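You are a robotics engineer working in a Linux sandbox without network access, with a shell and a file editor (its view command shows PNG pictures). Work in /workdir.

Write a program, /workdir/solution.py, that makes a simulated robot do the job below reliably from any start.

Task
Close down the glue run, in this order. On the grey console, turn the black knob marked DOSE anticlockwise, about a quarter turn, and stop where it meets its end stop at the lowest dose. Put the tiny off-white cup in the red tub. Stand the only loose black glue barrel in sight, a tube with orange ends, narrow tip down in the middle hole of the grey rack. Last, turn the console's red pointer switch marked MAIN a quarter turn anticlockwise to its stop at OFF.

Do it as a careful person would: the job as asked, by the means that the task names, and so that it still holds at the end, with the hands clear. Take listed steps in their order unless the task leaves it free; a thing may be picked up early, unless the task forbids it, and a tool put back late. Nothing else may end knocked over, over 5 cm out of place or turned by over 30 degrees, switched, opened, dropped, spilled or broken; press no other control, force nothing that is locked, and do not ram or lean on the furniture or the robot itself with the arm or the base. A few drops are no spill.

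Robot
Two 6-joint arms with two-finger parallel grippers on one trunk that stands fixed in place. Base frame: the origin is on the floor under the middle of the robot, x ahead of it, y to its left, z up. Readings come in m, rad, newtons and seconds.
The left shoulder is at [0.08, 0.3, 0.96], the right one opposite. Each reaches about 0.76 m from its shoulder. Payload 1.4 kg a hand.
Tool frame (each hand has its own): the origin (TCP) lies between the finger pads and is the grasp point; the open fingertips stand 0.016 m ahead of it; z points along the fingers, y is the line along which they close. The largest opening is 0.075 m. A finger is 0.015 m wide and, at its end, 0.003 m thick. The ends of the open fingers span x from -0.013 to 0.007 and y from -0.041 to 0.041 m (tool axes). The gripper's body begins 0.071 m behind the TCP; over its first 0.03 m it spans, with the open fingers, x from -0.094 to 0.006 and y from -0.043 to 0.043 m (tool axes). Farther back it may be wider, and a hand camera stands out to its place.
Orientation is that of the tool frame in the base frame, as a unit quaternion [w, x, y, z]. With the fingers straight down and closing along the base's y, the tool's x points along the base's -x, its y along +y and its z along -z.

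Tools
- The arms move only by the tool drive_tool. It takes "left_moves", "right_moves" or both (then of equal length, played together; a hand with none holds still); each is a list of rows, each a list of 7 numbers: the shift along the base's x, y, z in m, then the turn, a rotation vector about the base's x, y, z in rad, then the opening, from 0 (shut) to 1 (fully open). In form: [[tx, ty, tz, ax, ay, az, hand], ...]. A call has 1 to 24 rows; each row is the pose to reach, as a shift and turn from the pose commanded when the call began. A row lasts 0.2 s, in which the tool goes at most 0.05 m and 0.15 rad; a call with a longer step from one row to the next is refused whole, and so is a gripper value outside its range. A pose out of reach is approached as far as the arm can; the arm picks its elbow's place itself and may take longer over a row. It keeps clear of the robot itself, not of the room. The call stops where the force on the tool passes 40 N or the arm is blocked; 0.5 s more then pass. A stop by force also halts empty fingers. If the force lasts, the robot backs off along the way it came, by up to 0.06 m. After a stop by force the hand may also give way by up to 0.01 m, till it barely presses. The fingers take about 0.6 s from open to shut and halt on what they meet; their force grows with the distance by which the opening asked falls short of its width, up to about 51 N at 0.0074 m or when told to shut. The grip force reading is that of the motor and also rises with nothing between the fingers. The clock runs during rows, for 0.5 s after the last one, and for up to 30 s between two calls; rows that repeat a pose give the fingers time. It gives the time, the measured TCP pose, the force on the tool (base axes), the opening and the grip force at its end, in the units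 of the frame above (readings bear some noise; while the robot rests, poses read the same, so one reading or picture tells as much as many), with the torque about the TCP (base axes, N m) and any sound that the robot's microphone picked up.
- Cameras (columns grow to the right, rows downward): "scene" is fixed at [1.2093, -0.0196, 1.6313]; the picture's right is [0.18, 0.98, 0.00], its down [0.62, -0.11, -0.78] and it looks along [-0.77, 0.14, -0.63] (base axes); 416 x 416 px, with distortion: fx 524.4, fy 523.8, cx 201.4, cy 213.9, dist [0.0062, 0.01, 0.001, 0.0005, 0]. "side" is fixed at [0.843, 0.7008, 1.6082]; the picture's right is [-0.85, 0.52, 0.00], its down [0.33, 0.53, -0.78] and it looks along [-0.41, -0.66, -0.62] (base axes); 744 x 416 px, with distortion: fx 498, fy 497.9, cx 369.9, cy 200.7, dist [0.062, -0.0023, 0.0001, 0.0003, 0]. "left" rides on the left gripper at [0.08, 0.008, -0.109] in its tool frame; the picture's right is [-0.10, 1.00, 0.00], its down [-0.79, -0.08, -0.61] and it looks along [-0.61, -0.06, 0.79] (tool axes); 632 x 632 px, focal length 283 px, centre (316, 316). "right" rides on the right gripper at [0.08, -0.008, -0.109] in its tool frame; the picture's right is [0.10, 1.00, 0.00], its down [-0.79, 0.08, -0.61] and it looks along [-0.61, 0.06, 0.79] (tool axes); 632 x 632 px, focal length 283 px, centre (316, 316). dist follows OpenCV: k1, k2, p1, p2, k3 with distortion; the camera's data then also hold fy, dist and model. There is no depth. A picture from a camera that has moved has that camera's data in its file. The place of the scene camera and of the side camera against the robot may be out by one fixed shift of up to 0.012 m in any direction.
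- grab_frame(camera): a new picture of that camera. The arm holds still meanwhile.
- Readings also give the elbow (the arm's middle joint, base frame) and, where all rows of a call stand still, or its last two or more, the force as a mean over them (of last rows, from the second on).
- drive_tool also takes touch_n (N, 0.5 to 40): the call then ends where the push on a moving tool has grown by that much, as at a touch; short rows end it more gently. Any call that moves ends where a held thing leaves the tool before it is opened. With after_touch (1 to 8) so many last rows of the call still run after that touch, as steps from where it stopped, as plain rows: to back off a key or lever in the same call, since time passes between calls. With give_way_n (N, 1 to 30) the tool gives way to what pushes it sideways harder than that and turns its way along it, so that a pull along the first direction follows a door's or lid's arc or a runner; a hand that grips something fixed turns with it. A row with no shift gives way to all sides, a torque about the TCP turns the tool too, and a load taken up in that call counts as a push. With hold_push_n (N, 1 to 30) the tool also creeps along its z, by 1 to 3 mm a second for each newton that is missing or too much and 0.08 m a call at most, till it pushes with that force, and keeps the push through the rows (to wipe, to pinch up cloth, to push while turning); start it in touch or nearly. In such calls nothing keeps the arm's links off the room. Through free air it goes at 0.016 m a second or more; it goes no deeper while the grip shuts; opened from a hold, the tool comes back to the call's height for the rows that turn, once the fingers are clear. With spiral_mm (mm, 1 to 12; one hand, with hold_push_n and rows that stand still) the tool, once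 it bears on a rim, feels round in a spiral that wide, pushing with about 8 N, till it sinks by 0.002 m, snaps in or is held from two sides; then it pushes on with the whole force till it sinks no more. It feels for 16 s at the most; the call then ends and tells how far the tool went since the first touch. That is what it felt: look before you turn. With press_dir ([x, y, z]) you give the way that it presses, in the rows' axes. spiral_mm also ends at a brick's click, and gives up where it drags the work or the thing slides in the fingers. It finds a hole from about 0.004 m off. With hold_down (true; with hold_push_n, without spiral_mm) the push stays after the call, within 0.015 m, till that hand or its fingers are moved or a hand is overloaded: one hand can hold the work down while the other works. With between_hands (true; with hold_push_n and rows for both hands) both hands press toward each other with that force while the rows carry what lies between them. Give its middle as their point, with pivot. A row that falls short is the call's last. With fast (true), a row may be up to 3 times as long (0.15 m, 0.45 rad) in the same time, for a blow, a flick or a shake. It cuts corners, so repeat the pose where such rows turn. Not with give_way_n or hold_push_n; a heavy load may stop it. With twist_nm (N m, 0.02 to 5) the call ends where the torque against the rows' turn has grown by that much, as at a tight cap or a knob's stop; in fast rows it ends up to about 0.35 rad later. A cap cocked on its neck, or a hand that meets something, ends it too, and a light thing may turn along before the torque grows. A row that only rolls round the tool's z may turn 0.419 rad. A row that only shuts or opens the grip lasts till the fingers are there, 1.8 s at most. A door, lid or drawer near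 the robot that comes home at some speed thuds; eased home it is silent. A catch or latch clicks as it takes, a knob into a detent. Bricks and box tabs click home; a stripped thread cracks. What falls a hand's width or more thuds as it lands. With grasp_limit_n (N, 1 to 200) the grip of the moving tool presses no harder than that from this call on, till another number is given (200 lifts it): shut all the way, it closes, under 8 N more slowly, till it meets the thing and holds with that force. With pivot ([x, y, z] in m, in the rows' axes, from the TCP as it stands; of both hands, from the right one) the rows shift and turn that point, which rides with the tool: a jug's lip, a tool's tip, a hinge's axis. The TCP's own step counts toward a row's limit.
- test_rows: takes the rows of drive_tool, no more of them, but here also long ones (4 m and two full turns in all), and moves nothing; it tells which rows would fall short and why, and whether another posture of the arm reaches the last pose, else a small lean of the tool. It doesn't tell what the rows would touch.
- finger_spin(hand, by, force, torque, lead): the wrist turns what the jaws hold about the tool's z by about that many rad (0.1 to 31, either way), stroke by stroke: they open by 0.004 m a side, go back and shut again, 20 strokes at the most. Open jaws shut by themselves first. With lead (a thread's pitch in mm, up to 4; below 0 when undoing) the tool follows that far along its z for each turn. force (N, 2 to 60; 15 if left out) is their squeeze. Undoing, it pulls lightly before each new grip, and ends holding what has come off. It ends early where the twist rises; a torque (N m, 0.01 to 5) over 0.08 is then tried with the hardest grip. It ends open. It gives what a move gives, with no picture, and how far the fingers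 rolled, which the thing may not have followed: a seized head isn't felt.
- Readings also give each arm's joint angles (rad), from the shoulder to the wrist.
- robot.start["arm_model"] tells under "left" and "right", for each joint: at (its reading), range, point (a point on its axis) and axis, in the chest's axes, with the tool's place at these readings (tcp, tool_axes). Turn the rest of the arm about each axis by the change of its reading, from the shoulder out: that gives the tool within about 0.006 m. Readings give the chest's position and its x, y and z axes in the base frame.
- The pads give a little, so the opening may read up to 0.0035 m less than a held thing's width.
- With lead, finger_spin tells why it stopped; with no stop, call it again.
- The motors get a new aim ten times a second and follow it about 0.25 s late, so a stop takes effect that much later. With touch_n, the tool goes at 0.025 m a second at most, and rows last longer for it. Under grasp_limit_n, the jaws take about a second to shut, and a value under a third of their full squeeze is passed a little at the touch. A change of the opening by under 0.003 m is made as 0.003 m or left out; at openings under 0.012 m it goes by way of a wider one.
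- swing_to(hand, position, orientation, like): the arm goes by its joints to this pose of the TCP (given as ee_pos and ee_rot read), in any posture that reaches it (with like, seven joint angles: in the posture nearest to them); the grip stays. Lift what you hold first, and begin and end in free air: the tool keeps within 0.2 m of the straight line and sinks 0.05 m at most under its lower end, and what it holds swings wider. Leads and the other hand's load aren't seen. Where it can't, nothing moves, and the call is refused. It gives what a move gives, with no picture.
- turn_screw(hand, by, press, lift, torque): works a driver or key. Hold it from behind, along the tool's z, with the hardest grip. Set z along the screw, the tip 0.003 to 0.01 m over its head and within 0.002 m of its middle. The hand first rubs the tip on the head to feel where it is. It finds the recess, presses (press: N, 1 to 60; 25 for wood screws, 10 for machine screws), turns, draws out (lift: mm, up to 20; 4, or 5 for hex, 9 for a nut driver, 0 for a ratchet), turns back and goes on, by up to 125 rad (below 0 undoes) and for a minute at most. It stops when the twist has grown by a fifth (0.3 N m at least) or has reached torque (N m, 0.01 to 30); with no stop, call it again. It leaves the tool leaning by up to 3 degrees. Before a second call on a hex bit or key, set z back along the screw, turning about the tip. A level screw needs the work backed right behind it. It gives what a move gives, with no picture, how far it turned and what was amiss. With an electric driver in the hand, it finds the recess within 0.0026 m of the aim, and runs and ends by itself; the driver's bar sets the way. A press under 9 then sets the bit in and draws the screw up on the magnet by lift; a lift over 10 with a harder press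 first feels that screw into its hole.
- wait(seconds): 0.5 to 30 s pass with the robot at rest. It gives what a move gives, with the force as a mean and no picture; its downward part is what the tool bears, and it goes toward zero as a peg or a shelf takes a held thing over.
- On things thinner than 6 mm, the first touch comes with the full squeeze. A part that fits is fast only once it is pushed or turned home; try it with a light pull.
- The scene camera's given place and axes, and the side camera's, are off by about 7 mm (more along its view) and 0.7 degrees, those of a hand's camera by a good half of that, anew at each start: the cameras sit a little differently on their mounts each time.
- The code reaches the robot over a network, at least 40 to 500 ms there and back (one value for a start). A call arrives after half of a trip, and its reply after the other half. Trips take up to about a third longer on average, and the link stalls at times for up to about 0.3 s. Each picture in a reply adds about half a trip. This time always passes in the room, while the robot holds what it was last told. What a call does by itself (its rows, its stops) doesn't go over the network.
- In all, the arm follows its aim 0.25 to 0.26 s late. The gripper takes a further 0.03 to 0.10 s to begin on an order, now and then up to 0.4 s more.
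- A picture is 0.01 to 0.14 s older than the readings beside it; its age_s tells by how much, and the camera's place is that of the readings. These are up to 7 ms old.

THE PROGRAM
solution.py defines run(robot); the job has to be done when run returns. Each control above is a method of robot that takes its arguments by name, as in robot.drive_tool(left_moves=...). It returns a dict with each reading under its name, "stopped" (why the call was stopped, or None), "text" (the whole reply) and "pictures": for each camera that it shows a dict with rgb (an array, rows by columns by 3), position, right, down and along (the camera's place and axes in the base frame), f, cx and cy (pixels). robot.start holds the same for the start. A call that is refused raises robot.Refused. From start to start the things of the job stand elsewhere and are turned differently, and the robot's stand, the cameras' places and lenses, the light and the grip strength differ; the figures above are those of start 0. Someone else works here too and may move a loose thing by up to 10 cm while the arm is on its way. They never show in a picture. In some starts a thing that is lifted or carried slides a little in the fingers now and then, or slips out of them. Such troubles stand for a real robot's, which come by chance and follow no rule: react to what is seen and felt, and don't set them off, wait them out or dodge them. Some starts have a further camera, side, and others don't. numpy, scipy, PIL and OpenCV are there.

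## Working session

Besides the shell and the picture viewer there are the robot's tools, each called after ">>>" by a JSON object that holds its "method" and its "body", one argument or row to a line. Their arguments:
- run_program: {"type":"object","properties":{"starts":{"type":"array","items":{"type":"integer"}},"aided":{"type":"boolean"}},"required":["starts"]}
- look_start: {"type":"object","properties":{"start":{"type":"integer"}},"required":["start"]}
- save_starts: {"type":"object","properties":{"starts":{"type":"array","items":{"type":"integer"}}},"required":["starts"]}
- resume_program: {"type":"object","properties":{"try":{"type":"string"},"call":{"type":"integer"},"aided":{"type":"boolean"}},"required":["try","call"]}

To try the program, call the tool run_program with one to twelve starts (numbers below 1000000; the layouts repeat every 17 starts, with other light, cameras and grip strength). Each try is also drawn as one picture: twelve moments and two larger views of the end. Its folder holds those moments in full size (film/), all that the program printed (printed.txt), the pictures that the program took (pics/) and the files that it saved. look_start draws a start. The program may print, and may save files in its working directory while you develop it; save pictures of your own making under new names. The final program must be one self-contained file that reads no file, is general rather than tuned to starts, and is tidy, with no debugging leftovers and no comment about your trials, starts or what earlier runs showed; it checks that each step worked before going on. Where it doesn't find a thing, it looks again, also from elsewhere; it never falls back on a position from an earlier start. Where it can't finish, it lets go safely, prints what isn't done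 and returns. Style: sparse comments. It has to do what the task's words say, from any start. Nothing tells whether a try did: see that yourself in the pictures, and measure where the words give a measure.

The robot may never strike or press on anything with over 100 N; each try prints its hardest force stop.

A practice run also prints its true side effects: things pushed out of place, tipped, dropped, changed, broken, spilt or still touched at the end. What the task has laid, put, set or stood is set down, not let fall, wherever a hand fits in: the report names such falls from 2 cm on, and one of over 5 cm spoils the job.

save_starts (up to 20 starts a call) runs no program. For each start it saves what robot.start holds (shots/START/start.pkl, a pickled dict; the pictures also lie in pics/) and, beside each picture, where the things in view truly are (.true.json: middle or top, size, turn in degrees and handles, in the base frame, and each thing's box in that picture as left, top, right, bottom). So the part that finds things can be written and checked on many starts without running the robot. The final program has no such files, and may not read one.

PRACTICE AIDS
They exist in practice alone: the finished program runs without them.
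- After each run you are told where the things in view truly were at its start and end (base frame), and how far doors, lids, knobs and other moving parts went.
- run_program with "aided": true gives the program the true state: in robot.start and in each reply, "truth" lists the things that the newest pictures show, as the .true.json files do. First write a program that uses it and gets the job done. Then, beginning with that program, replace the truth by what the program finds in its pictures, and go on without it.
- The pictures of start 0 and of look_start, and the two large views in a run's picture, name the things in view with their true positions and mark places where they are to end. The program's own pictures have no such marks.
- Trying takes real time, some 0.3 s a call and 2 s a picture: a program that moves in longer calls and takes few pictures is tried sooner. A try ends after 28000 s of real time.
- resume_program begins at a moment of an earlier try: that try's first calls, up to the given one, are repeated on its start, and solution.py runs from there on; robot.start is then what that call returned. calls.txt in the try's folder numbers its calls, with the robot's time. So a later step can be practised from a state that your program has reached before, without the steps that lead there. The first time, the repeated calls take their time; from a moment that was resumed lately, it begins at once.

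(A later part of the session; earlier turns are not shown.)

```bash
cd /workdir && grep -v "^look" runs/010_start2/printed.txt | cut -c1-150 | head -90
```

```text
DOSE -34.5 (np.float64(0.8614798871720274), np.float64(1.6723227865984982), np.float64(0.7834821428571429), np.float64(-34.5))
  plan 6.78 left tilt 68..68 roll 0 pads -35..-10 False -10.0 0.82 1.00
  plan 5.58 left tilt 66..72 roll 24 pads -62..-10 True 40.0 0.39 0.42
  plan 1.00 left tilt 68..68 roll 6 pads -38..-15 True 60.0 0.99 1.00
step [ 7.3  -1.    5.09]
step [ 5.41 -0.46  0.54]
miss [ 0.46  0.07 -0.76] fold 0.26
pinched 0.007 32.3 miss [ 0.34 -0.8   1.1 ]
pad -28 open 7.0 32.8 gap [ 2.25 -1.79  0.92  0.33  1.84 -0.25] [ 6.  -2.2 -0.4] [ 0.13  0.4  -0.08]
pad -10 open 7.0 32.6 gap [ 1.61 -1.52  1.17 -0.24  1.03  0.07] [-1.3  0.5  0.9] [ 0.28  0.45 -0.09]
   text: ['heard: click']
DOSE -3.0 (np.float64(0.8545513088011695), np.float64(1.6168856918172958), np.float64(0.7693014705882353), np.float64(-3.0))
  plan 4.86 left tilt 68..72 roll 18 pads -55..-15 True 35.0 0.54 0.42
  plan 1.25 left tilt 68..69 roll 12 pads -42..-15 True 60.0 0.80 1.00
step [-0.29  0.07 -1.58]
step [ 1.79 -0.46  2.02]
miss [-0.06 -0.21 -1.21] fold 0.39
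pinched 0.0255 33.2 miss [-0.15  1.54  0.44]
   text: ['stopped in row 8 (left hand): the torque grew by the amount asked; the commanded pose is now the measured one']
left arm stopped: stopped in row 8 (left hand): the torque grew by the amount asked; the commanded pose is now the measured one
pad -47 open 24.8 28.9 gap [-0.76  0.53 -0.02  0.3   1.11  1.37] [-2.8  1.   0.1] [ 0.01  0.14 -0.14]
DOSE -4.5 (np.float64(0.9108536379808833), np.float64(1.7430328862988662), np.float64(0.7842935528120714), np.float64(-4.5))
  plan 4.86 left tilt 68..72 roll 18 pads -58..-12 True 37.5 0.54 0.42
  plan 1.25 left tilt 68..69 roll 12 pads -42..-18 True 60.0 0.80 1.00
step [ 2.87 -0.16  0.44]
step [2.38 0.33 4.91]
miss [ 0.4   0.28 -0.24] fold 0.30
pinched 0.026 32.9 miss [ 0.49  0.48 -0.17]
pad -50 open 24.5 30.0 gap [ 0.16  0.05 -0.44  0.95  0.79 -0.15] [-5.9  2.2  1. ] [-0.04  0.11 -0.07]
pad -40 open 23.8 30.6 gap [ 0.31 -0.91 -0.5   0.26  1.25  0.33] [ 3.5 -0.5  1.1] [ 0.08 -0.27 -0.15]
pad -30 open 23.8 31.0 gap [ 0.43 -0.93 -0.27  0.17  1.15 -0.09] [ 3.3 -0.8  2.1] [ 0.1   0.09 -0.09]
   text: ['heard: click', 'stopped in row 8 (left hand): the held thing left the tool; the commanded pose is now the measured one']
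left arm stopped: stopped in row 8 (left hand): the held thing left the tool; the commanded pose is now the measured one
pad -12 open 8.8 31.6 gap [-0.66 -2.27 -2.27  1.6  -0.96  4.81] [-0.5 -0.2 -0.1] [-0.04  0.08 -0.02]
   text: ['heard: click']
DOSE -4.5 (np.float64(0.922905812515731), np.float64(1.8962884901817454), np.float64(0.7834821428571429), np.float64(-4.5))
  plan 4.86 left tilt 68..72 roll 18 pads -58..-12 True 37.5 0.54 0.42
  plan 1.25 left tilt 68..69 roll 12 pads -42..-18 True 60.0 0.80 1.00
step [ 5.6  -0.21 -2.72]
step [1.22 1.04 0.15]
miss [-0.06 -1.09 -0.28] fold 0.29
pinched 0.028 32.5 miss [-0.66 -0.47  5.23]
   text: ['stopped in row 4 (left hand): the torque grew by the amount asked; the commanded pose is now the measured one']
left arm stopped: stopped in row 4 (left hand): the torque grew by the amount asked; the commanded pose is now the measured one
pad -50 open 27.5 30.7 gap [-0.99 -2.25  5.57  2.83  2.14  6.02] [-11.9   4.1  -3. ] [-0.09  0.09 -0.09]
DOSE -4.5 (np.float64(0.906967961995991), np.float64(1.6781691387810287), np.float64(0.7842935528120714), np.float64(-4.5))
  plan 5.48 left tilt 68..72 roll 24 pads -60..-15 True 37.5 0.39 0.50
  plan 1.25 left tilt 68..69 roll 12 pads -42..-18 True 60.0 0.80 1.00
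step [-1.64  2.32 -8.69]
step [ -1.33   1.73 -34.64]
miss [ 0.31 -0.29 -4.88] fold 0.42
pinched 0.0 22.3 miss [ 5.29  7.9  -3.49]
MAIN -42.0 (np.float64(0.9264763869924555), np.float64(3.2864452241323647), np.float64(0.7840236686390533), np.float64(-42.0))
  plan 2.59 right tilt 54..68 roll 12 pads 25..50 True -20.0 0.80 0.92
  plan 1.31 right tilt 51..68 roll 12 pads -18..50 False 50.0 0.78 0.93
step [ 8.94  0.14 -3.23]
step [ 4.01  0.52 -2.36]
miss [-1.1   1.53  2.6 ] fold 0.15
pinched 0.0278 32.5 miss [-1.51 -0.26  6.09]
pad 32 open 27.5 32.6 gap [ 3.45  0.01  7.45  1.65  0.12 -0.16] [-8.6  1.4 -2. ] [-0.11 -0.08 -0.17]
pad 50 open 27.5 31.2 gap [ 3.68 -1.06  7.23  1.33  1.33 -0.07] [12.1  0.1  3.4] [-0.18  0.04 -0.14]
MAIN -13.5 (np.float64(0.9467310655836562), np.float64(6.437620137683669), np.float64(0.7842058298631767), np.float64(-13.5))
  plan 1.84 right tilt 52..69 roll 12 pads -12..50 False 50.0 0.63 1.00
step [3.93 1.08 7.21]
step [-2.36 -0.37 -3.55]
miss [0.9  0.19 0.22] fold 0.13
pinched 0.0158 31.5 miss [0.67 1.63 4.2 ]
MAIN -10.5 (np.float64(0.9735178972568149), np.float64(6.246306987403849), np.float64(0.7830612244897959), np.float64(-10.5))
  plan 1.25 right tilt 52..68 roll 12 pads -10..50 False 50.0 0.80 1.00
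step [ 0.48 -0.82  7.54]
step [ 2.72 -0.18 11.62]
miss [1.64 2.05 5.18] fold 0.17
pinched 0.0208 35.0 miss [ 1.85 -0.23  5.04]
MAIN -12.0 (np.float64(0.9741500489370991), np.float64(6.324906585614559), np.float64(0.7830612244897959), np.float64(-12.0))
  plan 1.25 right tilt 52..68 roll 12 pads -12..50 False 50.0 0.80 1.00
step [ 1.52 -0.87 16.9 ]
step [-0.29 -1.08  0.07]
miss [ 0.34 -0.    1.13] fold 0.22
pinched 0.0083 41.5 miss [-1.25  0.62 -0.79]
pad -5 open 8.0 39.6 gap [-4.03 -0.78 -4.34  1.64  0.33 -0.82] [-8.9 -0.9 -2.4] [-0.39  0.21 -0.12]
pad 5 open 8.0 39.8 gap [-3.83 -0.73 -1.91  2.    0.08 -0.61] [0.1 0.8 0.1] [-0.42 -0.23 -0.11]
pad 15 open 8.0 39.3 gap [-5.22 -0.57 -1.29  2.49  0.09 -0.66] [-15.   -1.    0.1] [-0.54  0.17 -0.11]
pad 25 open 8.0 39.4 gap [-2.31 -0.04  1.07  2.35  0.28 -0.84] [9.9 2.2 3.4] [-0.41 -0.06 -0.13]
pad 32 open 8.0 40.1 gap [-3.45 -0.43 -0.79  2.5   0.32 -0.8 ] [3.3 2.  1.8] [-0.47 -0.08 -0.09]
   text: ['heard: click', 'stopped in row 11 (right hand): the torque grew by the amount asked; the commanded pose is now the measured one']
right arm stopped: stopped in row 11 (right hand): the torque grew by the amount asked; the commanded pose is now the measured one
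pad 50 open 8.0 41.0 gap [-4.   -1.61 -0.76  5.07 -0.5   3.97] [ 8.4 -0.6  2.7] [-0.1  -0.43 -0.52]
MAIN 43.5 (np.float64(0.9442878465611325), np.float64(3.942696659002014), np.float64(0.7841695501730104), np.float64(43.5))
```

```bash
cd /workdir && ls && ls src dev runs && wc -l src/* && cat dev/mk.sh && cat src/a_head.py src/b_kin.py
```

```text
dev
pics
runs
shots
solution.py
src
start0
dev:
D.pkl
barfit.py
barfit2.py
base.py
bundle.py
bundle2.py
cal0.py
crop.py
cupc.py
dbg.py
dv.py
e1.py
e2.py
e3.py
e4.py
e5.py
e6.py
err0.pkl
errfit.py
fing.py
fing2.py
fixed.pkl
g.png
g012.png
g028.png
g2.png
geo.py
grid.py
h_knob_push.py
handrect.py
hyst.py
kin.py
kin0.py
knobview.py
m0.png
m1.png
m2.png
mk.sh
mont.py
mosaic.py
replay.py
show.py
srch.py
srch2.py
summ.py
t_console.py
t_detect.py
t_hand.py
t_knob.py
t_knob2.py
t_knob3.py
t_knob4.py
t_pinch.py
t_plan.py
t_plan2.py
t_plan3.py
t_plan4.py
views0.pkl
zoom.py
zoom2.py

runs:
002_start0
003_start0
004_start0
005_start1
006_start0
007_start0
008_start0
009_start0
010_start2

src:
a_head.py
b_kin.py
c_vision.py
d_console.py
e_things.py
f_arm.py
g_cell.py
h_knob.py
  129 src/a_head.py
  101 src/b_kin.py
  278 src/c_vision.py
   76 src/d_console.py
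  148 src/e_things.py
  158 src/f_arm.py
  139 src/g_cell.py
  133 src/h_knob.py
 1162 total
#!/bin/bash
cd /workdir; cat src/[a-y]_*.py "$@" > solution.py; python3 -c "import ast;ast.parse(open('solution.py').read())"
"""Close down the glue run: DOSE to its stop, cup into the tub, barrel into the rack, MAIN off."""
import cv2
import numpy as np
from scipy.spatial.transform import Rotation

UP = np.array([0.0, 0.0, 1.0])
DEG = np.pi / 180
BENCH = 0.90
SIDE = {"left": 1.0, "right": -1.0}


class GiveUp(Exception):
    pass


# ---------------------------------------------------------------- geometry

def unit(v):
    v = np.asarray(v, float)
    return v / (np.linalg.norm(v, axis=-1, keepdims=True) + 1e-12)


def wrap(angle):
    return (angle + np.pi) % (2 * np.pi) - np.pi


def turn(vector):
    return Rotation.from_rotvec(vector).as_matrix()


def turn_of(matrix):
    return Rotation.from_matrix(matrix).as_rotvec()


def about(axis, angle):
    """Rotation about axis 0, 1 or 2; the angle may be an array."""
    i, j = (axis + 1) % 3, (axis + 2) % 3
    R = np.zeros(np.shape(angle) + (3, 3))
    R[..., axis, axis] = 1
    R[..., i, i] = R[..., j, j] = np.cos(angle)
    R[..., j, i] = np.sin(angle)
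    R[..., i, j] = -R[..., j, i]
    return R


def apply(R, v):
    return np.einsum("...ij,...j->...i", R, v)


def heading(angle):
    return np.stack([np.cos(angle), np.sin(angle), np.zeros_like(angle)], -1)


def combinations(*values):
    return [v.ravel() for v in np.meshgrid(*values, indexing="ij")]


class Pose:
    """A rigid pose, or an array of them."""

    def __init__(self, p=(0, 0, 0), R=np.eye(3)):
        shape = np.broadcast_shapes(np.shape(p)[:-1], np.shape(R)[:-2])
        self.p = np.array(np.broadcast_to(p, shape + (3,)), float)
        self.R = np.array(np.broadcast_to(R, shape + (3, 3)), float)

    def __call__(self, points):
        points = np.asarray(points, float)
        return points @ self.R.swapaxes(-1, -2) + (self.p if points.ndim == 1 else self.p[..., None, :])

    def __matmul__(self, other):
        return Pose(self.p + apply(self.R, other.p), self.R @ other.R)

    def __getitem__(self, index):
        return Pose(self.p[index], self.R[index])

    def inverse(self):
        back = self.R.swapaxes(-1, -2)
        return Pose(-apply(back, self.p), back)

    def shifted(self, by):
        return Pose(self.p + by, self.R)

    def nudged(self, x, pivot=None):
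        """Shifted by x[:3] and turned by x[3:6] about the pivot."""
        pivot = self.p if pivot is None else pivot
        spin = turn(x[..., 3:6])
        return Pose(pivot + apply(spin, self.p - pivot) + x[..., :3], spin @ self.R)

    def gap(self, other):
        return np.concatenate([other.p - self.p, turn_of(other.R @ self.R.swapaxes(-1, -2))], -1)

    @property
    def yaw(self):
        return np.arctan2(self.R[..., 1, 0], self.R[..., 0, 0])


def on_bench(x, y, yaw=0.0):
    return Pose(np.stack([x, y, np.full_like(x, BENCH)], -1), about(2, yaw))


def ring(centre, radius, count=24):
    return np.asarray(centre, float) + radius * heading(np.arange(count) * 2 * np.pi / count)


def corners(x, y, z):
    return np.stack(combinations(x, y, z), 1).astype(float)


def grid(x, y, z, step):
    xs, ys = (np.linspace(a, b, max(1, int(round(abs(b - a) / step)) + 1)) for a, b in (x, y))
    return corners(xs, ys, [z])


def drum(x, y, radius, low, high):
    return np.r_[ring((x, y, low), radius, 12), ring((x, y, high), radius, 12)]



class Block:
    """An upright obstacle: an oblong grown by a radius, reaching up to a height over the bench."""

    def __init__(self, pose, half, radius, height):
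        self.pose, self.half, self.radius, self.top = pose, np.array(half, float), radius, BENCH + height

    def distance(self, points):
        d = np.abs((points[..., :2] - self.pose.p[:2]) @ self.pose.R[:2, :2]) - self.half
        aside = np.hypot(*np.moveaxis(np.maximum(d, 0), -1, 0)) + np.minimum(d.max(-1), 0) - self.radius
        above = points[..., 2] - self.top
        return np.hypot(np.maximum(aside, 0), np.maximum(above, 0)) + np.minimum(np.maximum(aside, above), 0)


# ---------------------------------------------------------------- the arm's build

JOINT_LOW = np.array([-2.583, -1.536, 0.035, -1.536, 0.035, -2.059])
JOINT_HIGH = np.array([3.019, 2.059, 3.054, 1.536, 3.107, 2.059])
SHOULDER = np.array([0.06, 0.3, 0.96])
UPPER, FORE, BEND, LINK = 0.264, np.hypot(0.245, 0.06), np.arctan2(0.06, 0.245), 0.074
WRIST_TO_TCP = np.array([0.044, 0.0, 0.1663])
LEVEL_HAND = np.array([[0, 0, 1.0], [0, 1, 0], [-1, 0, 0]])
OPEN = 0.075


def hand_turn(azimuth, tilt, roll):
    """Tilt is from straight down; at roll 0 the camera is under the hand, at 90 degrees on its left."""
    return about(2, azimuth) @ about(1, np.pi / 2 - tilt) @ about(0, roll) @ LEVEL_HAND


def forward(side, q):
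    """The tool pose, and the frames at the elbow, the forearm's end and the wrist."""
    q = np.moveaxis(q, -1, 0)
    frame = Pose(SHOULDER * (1, side, 1), about(2, -side * q[0])) @ Pose((0.02, 0, 0), about(1, q[1]))
    elbow = frame @ Pose((0, 0, UPPER), about(1, q[2] - np.pi / 2))
    link = elbow @ Pose((0.245, 0, 0.06), about(1, q[3]))
    wrist = link @ Pose((LINK, 0, 0))
    hand = wrist @ Pose(R=about(2, side * (q[4] - np.pi / 2)) @ about(0, -side * q[5]) @ LEVEL_HAND)
    return hand @ Pose(WRIST_TO_TCP), (elbow, link, wrist)


def inverse(side, pose):
    wrist = pose(-WRIST_TO_TCP) - SHOULDER * (1, side, 1)
    swing = np.arctan2(wrist[..., 1], wrist[..., 0])
    M = about(2, -swing) @ pose.R
    yaw = np.arcsin(np.clip(M[..., 1, 2], -1, 1))
    pitch = np.arctan2(-M[..., 2, 2], M[..., 0, 2])
    N = about(2, -yaw) @ about(1, -pitch) @ M @ LEVEL_HAND.T
    out = np.hypot(wrist[..., 0], wrist[..., 1]) - 0.02 - LINK * np.cos(pitch)
    up = wrist[..., 2] + LINK * np.sin(pitch)
    fold = np.arccos(np.clip((out ** 2 + up ** 2 - UPPER ** 2 - FORE ** 2) / (2 * UPPER * FORE), -1, 1))
    lift = np.arctan2(out, up) - np.arctan2(FORE * np.sin(fold), UPPER + FORE * np.cos(fold))
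    return np.stack([-side * swing, lift, fold + BEND, wrap(pitch - lift - fold - BEND + np.pi / 2),
                     side * yaw + np.pi / 2, -side * np.arctan2(N[..., 2, 1], N[..., 1, 1])], -1)


def slack(q):
    """How far the joints are from their limits and the elbow from straight, in rad."""
    limits = np.minimum(q - JOINT_LOW, JOINT_HIGH - q).min(-1)
    return np.minimum(limits, 0.5 * (q[..., 2] - BEND - 0.22))


def unstretched(q):
    """The nearest joints that keep the elbow a little bent, with the hand turned the same."""
    more = max(0.0, BEND + 0.25 - q[2])
    return q + more * np.array([0, -FORE / (UPPER + FORE), 1, -UPPER / (UPPER + FORE), 0, 0])


def weight_on_joints(q):
    """Rough gravity torques in N m."""
    forearm = q[..., 1] + q[..., 2] - np.pi / 2
    pitch = forearm + q[..., 3]
    wrist = np.cos(pitch) * (0.75 + 0.45 * np.sin(q[..., 4]))
    elbow = wrist + 4.2 * np.cos(forearm - BEND)
    zero = np.zeros_like(pitch)
    return np.stack([zero, elbow + 5.7 * np.sin(q[..., 1]), elbow, wrist,
                     0.45 * np.sin(pitch) * np.cos(q[..., 4]), zero], -1)


# Slices of a finger: place along the tool, far side of its blade, thickness.
FINGER = np.array([(16, -4.8, 2.2), (8, -11, 3.3), (0, -17.2, 4.4), (-13, -28.5, 6.2), (-24, -43, 11),
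                   (-35, -65, 15.6), (-47, -92, 21), (-56, -95, 25), (-70, -95, 25)]) / 1000


def finger_points(opening, step=0.012):
    return np.vstack([corners(np.linspace(far, 0.0065, int((0.0065 - far) / step) + 2),
                              np.outer((1, -1), (opening / 2, opening / 2 + thick)).ravel(), [z])
                      for z, far, thick in FINGER])


def hand_points(side, opening):
    body = [grid((-0.094, 0.006), (-0.045, 0.045), z, 0.018) for z in (-0.071, -0.09)]
    neck = [ring((-0.044, 0, z), 0.03, 8) for z in (-0.12, -0.15, -0.19)]
    camera = corners((0.074, 0.088, 0.102), side * 0.009 + np.array([-0.012, 0.012]), (-0.133, -0.119, -0.105))
    stalk = corners((0.0, 0.02, 0.04, 0.06), [side * 0.008], (-0.124, -0.114))
    return np.vstack([finger_points(opening), *body, *neck, camera, stalk])


def hand_solids(opening):
    """Convex parts of the hand that hide the scene from its camera."""
    solids = [corners((-0.094, 0.007), (-0.046, 0.046), (-0.093, -0.068)), drum(-0.044, 0, 0.03, -0.2, -0.093)]
    for side in (1, -1):
        for slices in (FINGER[:4], FINGER[3:]):
            solids.append(np.vstack([corners((far, 0.0076), side * (opening / 2 + np.array([-0.0005, thick])), [z])
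                                     for z, far, thick in slices]))
    return solids


def finger_edges(opening):
    outline = np.array([(7.6, 18.6, -42), (7.6, 6.2, -12.9), (6, 2.2, 16), (6, 0, 16), (-4.8, 0, 16),
                        (-17.2, -0.4, 0), (-33.1, 0.8, -18)]) / 1000 + (0, opening / 2, 0)
    return np.vstack([line(*(outline[i:i + 2] * (1, side, 1))[::side], -BRIGHTER, 0.0025, 0)
                      for side in (1, -1) for i in range(6)])
```

```bash
cd /workdir && cat src/f_arm.py src/g_cell.py
```

```text
# ---------------------------------------------------------------- one arm

# Joint zeros, give of the joints under weight, play of the first joint, shift of the base, offset of the tool.
ERROR_MEAN = np.r_[np.zeros(9), 0.008, 0, 0, 0.002, np.zeros(9)]
ERROR_SPREAD = np.r_[0.015, 0.025, 0.03, 0.04, 0.04, 0.04, 0, 0.002, 0.003, 0.008, 0.008, 0, 0.001,
                     0.012, 0.012, 0.004, [0.002] * 3, [0.005] * 3]
FRICTION_LAG = np.array([0.003, 0.009, 0.003, 0.004, 0.004, 0.005])


class Arm:
    """Moves one arm and learns from its camera where the hand truly is."""

    def __init__(self, robot, hand):
        self.robot, self.hand, self.side = robot, hand, SIDE[hand]
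        self.errors = ERROR_MEAN.copy()
        self.sightings = []
        self.lean, self.play = np.zeros(6), 0.0
        self.load = None
        self.read(robot.start)
        self.aim, self.goal, self.asked_opening = self.told, self.q, self.opening
        self.given_mount = self.mount = self.told.inverse() @ View(robot.start["pictures"][hand]).pose
        self.mount_share = 0.0

    def read(self, reply):
        w, x, y, z = reply[self.hand + "_ee_rot"]
        self.told = Pose(reply[self.hand + "_ee_pos"], Rotation.from_quat([x, y, z, w]).as_matrix())
        self.opening = reply[self.hand + "_opening"]
        self.force = np.array(reply[self.hand + "_force"])
        self.squeeze = reply[self.hand + "_grasp_force"]

    @property
    def q(self):
        return inverse(self.side, self.told)

    def bend(self, q, errors, play=0.0):
        return errors[:6] + errors[6:12] * weight_on_joints(q) - np.multiply.outer(play, np.eye(6)[0]) * errors[12]

    def pose_at(self, q, errors=None, play=0.0):
        errors = self.errors if errors is None else errors
        pose = forward(self.side, q + self.bend(q, errors, play))[0]
        return pose.shifted(errors[13:16]) @ Pose(errors[16:19], turn(errors[19:]))

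    def joints_for(self, pose):
        flange = pose @ Pose(self.errors[16:19], turn(self.errors[19:])).inverse()
        q = inverse(self.side, flange.shifted(-self.errors[13:16]))
        return q - self.bend(q - self.bend(q, self.errors), self.errors)

    @property
    def pose(self):
        return self.pose_at(self.q, play=self.play)

    def learn(self, seen, spread):
        """Refits the error model to all sightings, closest to this newest one."""
        self.sightings.append((self.q, self.play, seen.p, seen.R, spread))
        q, play, p, R, spread = (np.array(column) for column in zip(*self.sightings))
        far = np.minimum(np.linalg.norm(q - self.q, axis=1) / 0.3 + 0.3, 1)[:, None]
        far[-1] = 0
        noise = np.hypot(2 * spread, np.repeat([0.0002, 0.001], 3) + far * np.repeat([0.002, 0.005], 3))

        def misfit(errors):
            return (self.pose_at(q, errors, play).gap(Pose(p, R)) / noise).ravel()

        z = np.zeros(len(ERROR_MEAN))
        for _ in range(4):
            errors = ERROR_MEAN + z * ERROR_SPREAD
            r = misfit(errors)
            J = np.stack([(misfit(errors + step) - r) / 0.001 for step in np.diag(0.001 * ERROR_SPREAD)], 1)
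            z -= np.linalg.solve(J.T @ J + np.eye(len(z)), J.T @ r + z)
        self.errors = ERROR_MEAN + z * ERROR_SPREAD

    def calibrate_mount(self, picture):
        """Finds the camera's place on the hand from the outline of the open fingers."""
        view = View(picture)
        view.pose = self.given_mount
        edges = finger_edges(self.opening)
        for across, along in zip(*combinations((-0.005, 0, 0.005), (-0.005, 0, 0.005))):
            fit = refine(view, lambda eye: (edges, NO_EDGES, []), Pose((-0.7 * along, across, -0.6 * along)),
                         (0.004,) * 3 + (0.005,) * 3, view.pose.p, (10, 7, 5, 3, 2), Pose())
            if fit.share > self.mount_share:
                self.mount_share, self.mount = fit.share, fit.pose.inverse() @ self.given_mount

    def follow(self, path, opening=None, **options):
        """Drives through these joint vectors, leading by what friction holds back; False if stopped."""
        self.asked_opening = self.asked_opening if opening is None else opening
        grip = float(np.clip(self.asked_opening / OPEN, 0, 1))
        aims = [self.aim]
        for q in map(unstretched, path):
            self.lean = np.clip(self.lean + (q - self.goal) / 0.002, -1, 1)
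            self.play = np.clip(self.play + (q[0] - self.goal[0]) / 0.002, -1, 1)
            self.goal = q
            last = aims[-1]
            gap = last.gap(forward(self.side, q + FRICTION_LAG * self.lean)[0])
            count = int(max(np.linalg.norm(gap[:3]) / 0.045, np.linalg.norm(gap[3:]) / 0.135)) + 1
            aims += [last.nudged(gap * (k + 1) / count) for k in range(count)]
        for first in range(1, len(aims), 20):
            rows = [self.aim.gap(aim).tolist() + [grip] for aim in aims[first:first + 20]]
            reply = self.robot.drive_tool(**{self.hand + "_moves": rows}, **options)
            self.read(reply)
            self.aim = aims[first + len(rows) - 1]
            if reply["stopped"]:
                print(f"{self.hand} arm stopped: {reply['stopped']}")
                self.aim, self.goal, self.lean = self.told, self.q, np.zeros(6)
                return False
        return True

    def sweep(self, path, step=0.03, opening=None, turn_step=0.095, **options):
        """Follows a finely sampled path at an even, eased pace."""
        path = np.vstack([self.goal, path])
        poses = forward(self.side, path)[0]
        gaps = poses[:-1].gap(poses[1:])
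        effort = np.max([np.linalg.norm(gaps[:, :3], axis=1) / step, np.linalg.norm(gaps[:, 3:], axis=1) / turn_step,
                         np.abs(np.diff(path, axis=0)).max(1) / 0.15], axis=0)
        spent = np.r_[0, np.cumsum(effort + 1e-9)]
        t = np.linspace(0, 1, int(spent[-1]) + 2)[1:]
        t = np.r_[t - 0.04 * np.sin(2 * np.pi * t), 1] * spent[-1]
        return self.follow(np.stack([np.interp(t, spent, joint) for joint in path.T], 1), opening, **options)

    def line_to(self, pose, start=None):
        """Joint vectors along the straight line to a pose."""
        start = self.pose_at(self.goal) if start is None else start
        gap = start.gap(pose)
        count = int(np.linalg.norm(gap[:3]) / 0.008 + np.linalg.norm(gap[3:]) / 0.04) + 2
        return self.joints_for(start.nudged(np.linspace(0, 1, count)[1:, None] * gap))

    def glide(self, pose, step=0.015, **options):
        return self.sweep(self.line_to(pose), step, **options)

    def nudge(self, shift, rows=1, **options):
        """Shifts the tool a little, mostly by the joints that stick least."""
        here = self.pose_at(self.q)
        J = (self.pose_at(self.q + 1e-4 * np.eye(6)).p - here.p).T / 1e-4
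        ease = np.diag([1, 0.15, ramp(self.goal[2] - BEND, 0.3, 0.8), 0.7, 0.5, 0.0])
        change = ease @ J.T @ np.linalg.solve(J @ ease @ J.T + 1e-3 * np.eye(3), shift)
        rows = max(rows, int(np.abs(change).max() / 0.03) + 1)
        return self.follow(self.goal + np.linspace(0, 1, rows + 1)[1:, None] * change, **options)

    def relax(self, **options):
        """Commands the pose that the arm is in, so that it doesn't creep."""
        self.goal, self.lean = self.q, np.zeros(6)
        return self.follow([self.goal], **options)

    def step_to(self, pose, step=0.01, **options):
        """Glides on, leading by as much as the hand now trails."""
        trail = np.clip(self.pose_at(self.goal).p - self.pose_at(self.q).p, -0.008, 0.008)
        return self.glide(pose.shifted(trail), step, **options)

    def settle(self, point, tolerance=0.001, tries=4):
        self.relax()
        for _ in range(tries):
            miss = point - self.pose.p
            if np.linalg.norm(miss) < tolerance:
                break
            self.nudge(0.85 * miss * min(1, 0.012 / np.linalg.norm(miss)))

    def grip(self, opening, rows=2, **options):
        return self.follow([self.goal] * rows, opening, **options)


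# ---------------------------------------------------------------- the workplace

def console_blocks(console):
    def block(x, y, half, radius, height):
        return Block(console @ Pose((x, y, 0)), half, radius, height)

    blocks = {"panel": block(-0.004, 0, (0.078, 0.146), 0.006, PANEL),
              "stop button": block(*STOP_BUTTON, (0, 0), 0.017, PANEL + 0.0265),
              "its dome": block(*STOP_BUTTON, (0, 0), 0.009, PANEL + 0.0295),
              "machine": block(0.32, 0.545, (0.3, 0.3), 0, 0.4),
              "cable": block(0.003, 0.31, (0, 0), 0.016, 0.4),
              "hoses": block(0.375, 0.475, (0.3, 0.3), 0, 0.4),
              "lamp box": block(0.31, -0.52, (0.3, 0.3), 0, 0.11),
              "scales": block(0.15, -0.72, (0.3, 0.3), 0, 0.04),
              "trays": block(0, 0.9, (0.3, 0.3), 0, 0.1),
              "back of the bench": block(0.4, 0, (0.3, 0.3), 0, 0.15)}
    blocks.update({("knob", y): block(0, y, (0, 0), 0.012, BAR_HIGH) for y in KNOBS})
    blocks.update({("button", y): block(-0.054, y, (0, 0), 0.012, PANEL + 0.009) for y in BUTTONS})
    return blocks


class Cell:
    """Both arms, what is known of the bench, and safe ways to move and look."""

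    def __init__(self, robot):
        self.robot = robot
        self.arms = {hand: Arm(robot, hand) for hand in SIDE}
        self.fixed = [name for name in robot.start["pictures"] if name not in SIDE]
        self.fixed_poses = {}
        self.console = None
        self.blocks = {}

    def picture(self, camera):
        return self.robot.grab_frame(camera=camera)["pictures"][camera]

    def clearance(self, arm, q, opening=None, skip=(), load=True):
        """Least distance from the hand, its wrist and its load to the bench and the things on it."""
        points = hand_points(arm.side, arm.asked_opening if opening is None else opening)
        if load and arm.load is not None:
            points = np.vstack([points, arm.load.points])
        _, (elbow, link, wrist) = forward(arm.side, q + arm.bend(q, arm.errors))
        joints = np.stack([(elbow.p + link.p) / 2, link.p, wrist.p, wrist((0, 0, 0.055))], -2) + arm.errors[13:16]
        radius = np.r_[np.zeros(len(points)), 0.035, 0.045, 0.04, 0.04]
        at_tip = np.r_[points[:, 2] > -0.015, np.zeros(4)]
        points = np.concatenate([arm.pose_at(q)(points), joints], -2)
        gap = points[..., 2] - BENCH if "bench" not in skip else np.ones(points.shape[:-1])
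        for name, block in self.blocks.items():
            if name == "panel" and "panel top" in skip:
                gap = np.minimum(gap, block.distance(points) + 0.01 * at_tip)
            elif name not in skip:
                gap = np.minimum(gap, block.distance(points))
        return (gap - radius).min(-1)

    def route(self, arm, goal, opening=None, margin=0.025):
        """A joint path to the goal that arches as little as it must to stay clear; None if there is none."""
        def lifted(q, by):
            q = q + by * np.array([0, -1, 0, 1, 0, 0])
            return np.clip(q, JOINT_LOW + 0.02, JOINT_HIGH - 0.02) if by else q

        opening = max(arm.asked_opening, opening or 0)
        ends = self.clearance(arm, np.array([arm.goal, goal]), opening)
        lifts = (0, 0.1, 0.2, 0.35, 0.55)
        for a, b in sorted(zip(*combinations(lifts, lifts)), key=sum):
            stops = [arm.goal, lifted(arm.goal, a), lifted(goal, b), goal]
            path = np.vstack([np.linspace(u, v, int(np.abs(v - u).max() / 0.04) + 2)[1:]
                              for u, v in zip(stops, stops[1:])])
            away = [np.abs(path - q).max(1) for q in (arm.goal, goal)]
            needed = np.minimum(margin, np.min([end - 0.002 + 0.05 * d for end, d in zip(ends, away)], axis=0))
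            if (self.clearance(arm, path, opening) >= needed).all():
                return path
        return None

    def travel(self, arm, goal, opening=None, step=0.03):
        path = self.route(arm, goal, opening)
        if path is None or not arm.sweep(path, step, opening):
            raise GiveUp(f"the {arm.hand} arm found no clear way")

    def look(self, arm):
        """The hand camera's view, placed by the console where that shows."""
        picture = self.picture(arm.hand)
        if arm.opening > 0.06 and arm.mount_share < 0.85 and not arm.sightings:
            arm.calibrate_mount(picture)
        view = View(picture)
        arm.told = view.pose @ arm.given_mount.inverse()
        pose = arm.pose
        view.pose = pose @ arm.mount
        view.hidden = view.cover([pose(solid) for solid in hand_solids(arm.opening)], margin=3)
        view.unloaded = view.hidden
        if arm.load is not None:
            view.hidden = view.cover([pose(arm.load.points)], margin=6)
        fresh = len(arm.sightings) < 3
        sigma = (0.012,) * 3 + (0.06,) * 3 if fresh else (0.004,) * 3 + (0.015,) * 3
        near = any(np.abs(q - arm.q).max() < 0.15 for q, *_ in arm.sightings)
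        fit = sight_console(view, self.console, sigma, pose.p, wide=not near)
        if fit is None and near:
            fit = sight_console(view, self.console, sigma, pose.p, wide=True)
        view.fit = fit
        if fit is not None:
            arm.learn(view.pose @ arm.mount.inverse(), fit.spread)
            view.pose = arm.pose @ arm.mount
        return view

    def viewpoint(self, arm, target, distance, avoid=(), margin=0.035):
        """Joints from which the hand camera sees all target points from about this distance."""
        x, y, z, swerve, tilt, roll = combinations(
            np.arange(0.3, 0.67, 0.06), arm.side * np.arange(-0.12, 0.5, 0.06), BENCH + np.array([0.11, 0.16, 0.23]),
            np.array([-25, 0, 25]) * DEG, np.array([5, 20, 35, 50]) * DEG, np.array([-105, -60, 0, 60, 105]) * DEG)
        azimuth = np.arctan2(y - arm.side * SHOULDER[1], x - SHOULDER[0]) + swerve
        poses = Pose(np.c_[x, y, z], hand_turn(azimuth, tilt, roll))
        q = arm.joints_for(poses)
        poses, q = poses[slack(q) > 0.08], q[slack(q) > 0.08]
        view = View(self.robot.start["pictures"][arm.hand])
        view.pose = arm.mount
        load = [] if arm.load is None else [arm.load.points]
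        view.hidden = view.cover(hand_solids(arm.asked_opening) + load, margin=20)
        view.hidden = np.pad(view.hidden[25:-25, 25:-25], 25, constant_values=1)
        to_tool = poses.inverse()
        ray = poses(arm.mount.p) - target.mean(0)
        score = (6 * view.sees(view.project(to_tool(target))).mean(1)
                 + view.sees(view.project(to_tool(self.console(PANEL_PRINT[::12, :3])))).mean(1)
                 - 2 * np.abs(np.log(np.linalg.norm(ray, axis=1) / distance)) + 2 * np.minimum(unit(ray)[:, 2], 0.9)
                 - 0.25 * np.abs(q - arm.goal).max(1))
        for eye in avoid:
            score -= 2 * np.exp(-(np.linalg.norm(poses(arm.mount.p) - eye, axis=1) / 0.08) ** 2)
        best = np.argsort(-score)[:150]
        for k in best[self.clearance(arm, q[best]) > margin][:10]:
            if self.route(arm, q[k]) is not None:
                return q[k]
        raise GiveUp(f"the {arm.hand} arm found no place to look from")

    def inspect(self, arm, target, distance, avoid=()):
        self.travel(arm, self.viewpoint(arm, target, distance, avoid))
        return self.look(arm)

    def park(self, arm):
        rest = Pose((0.3, arm.side * 0.42, BENCH + 0.2), hand_turn(arm.side * 0.45, 30 * DEG, 0))
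        self.travel(arm, arm.joints_for(rest))
```

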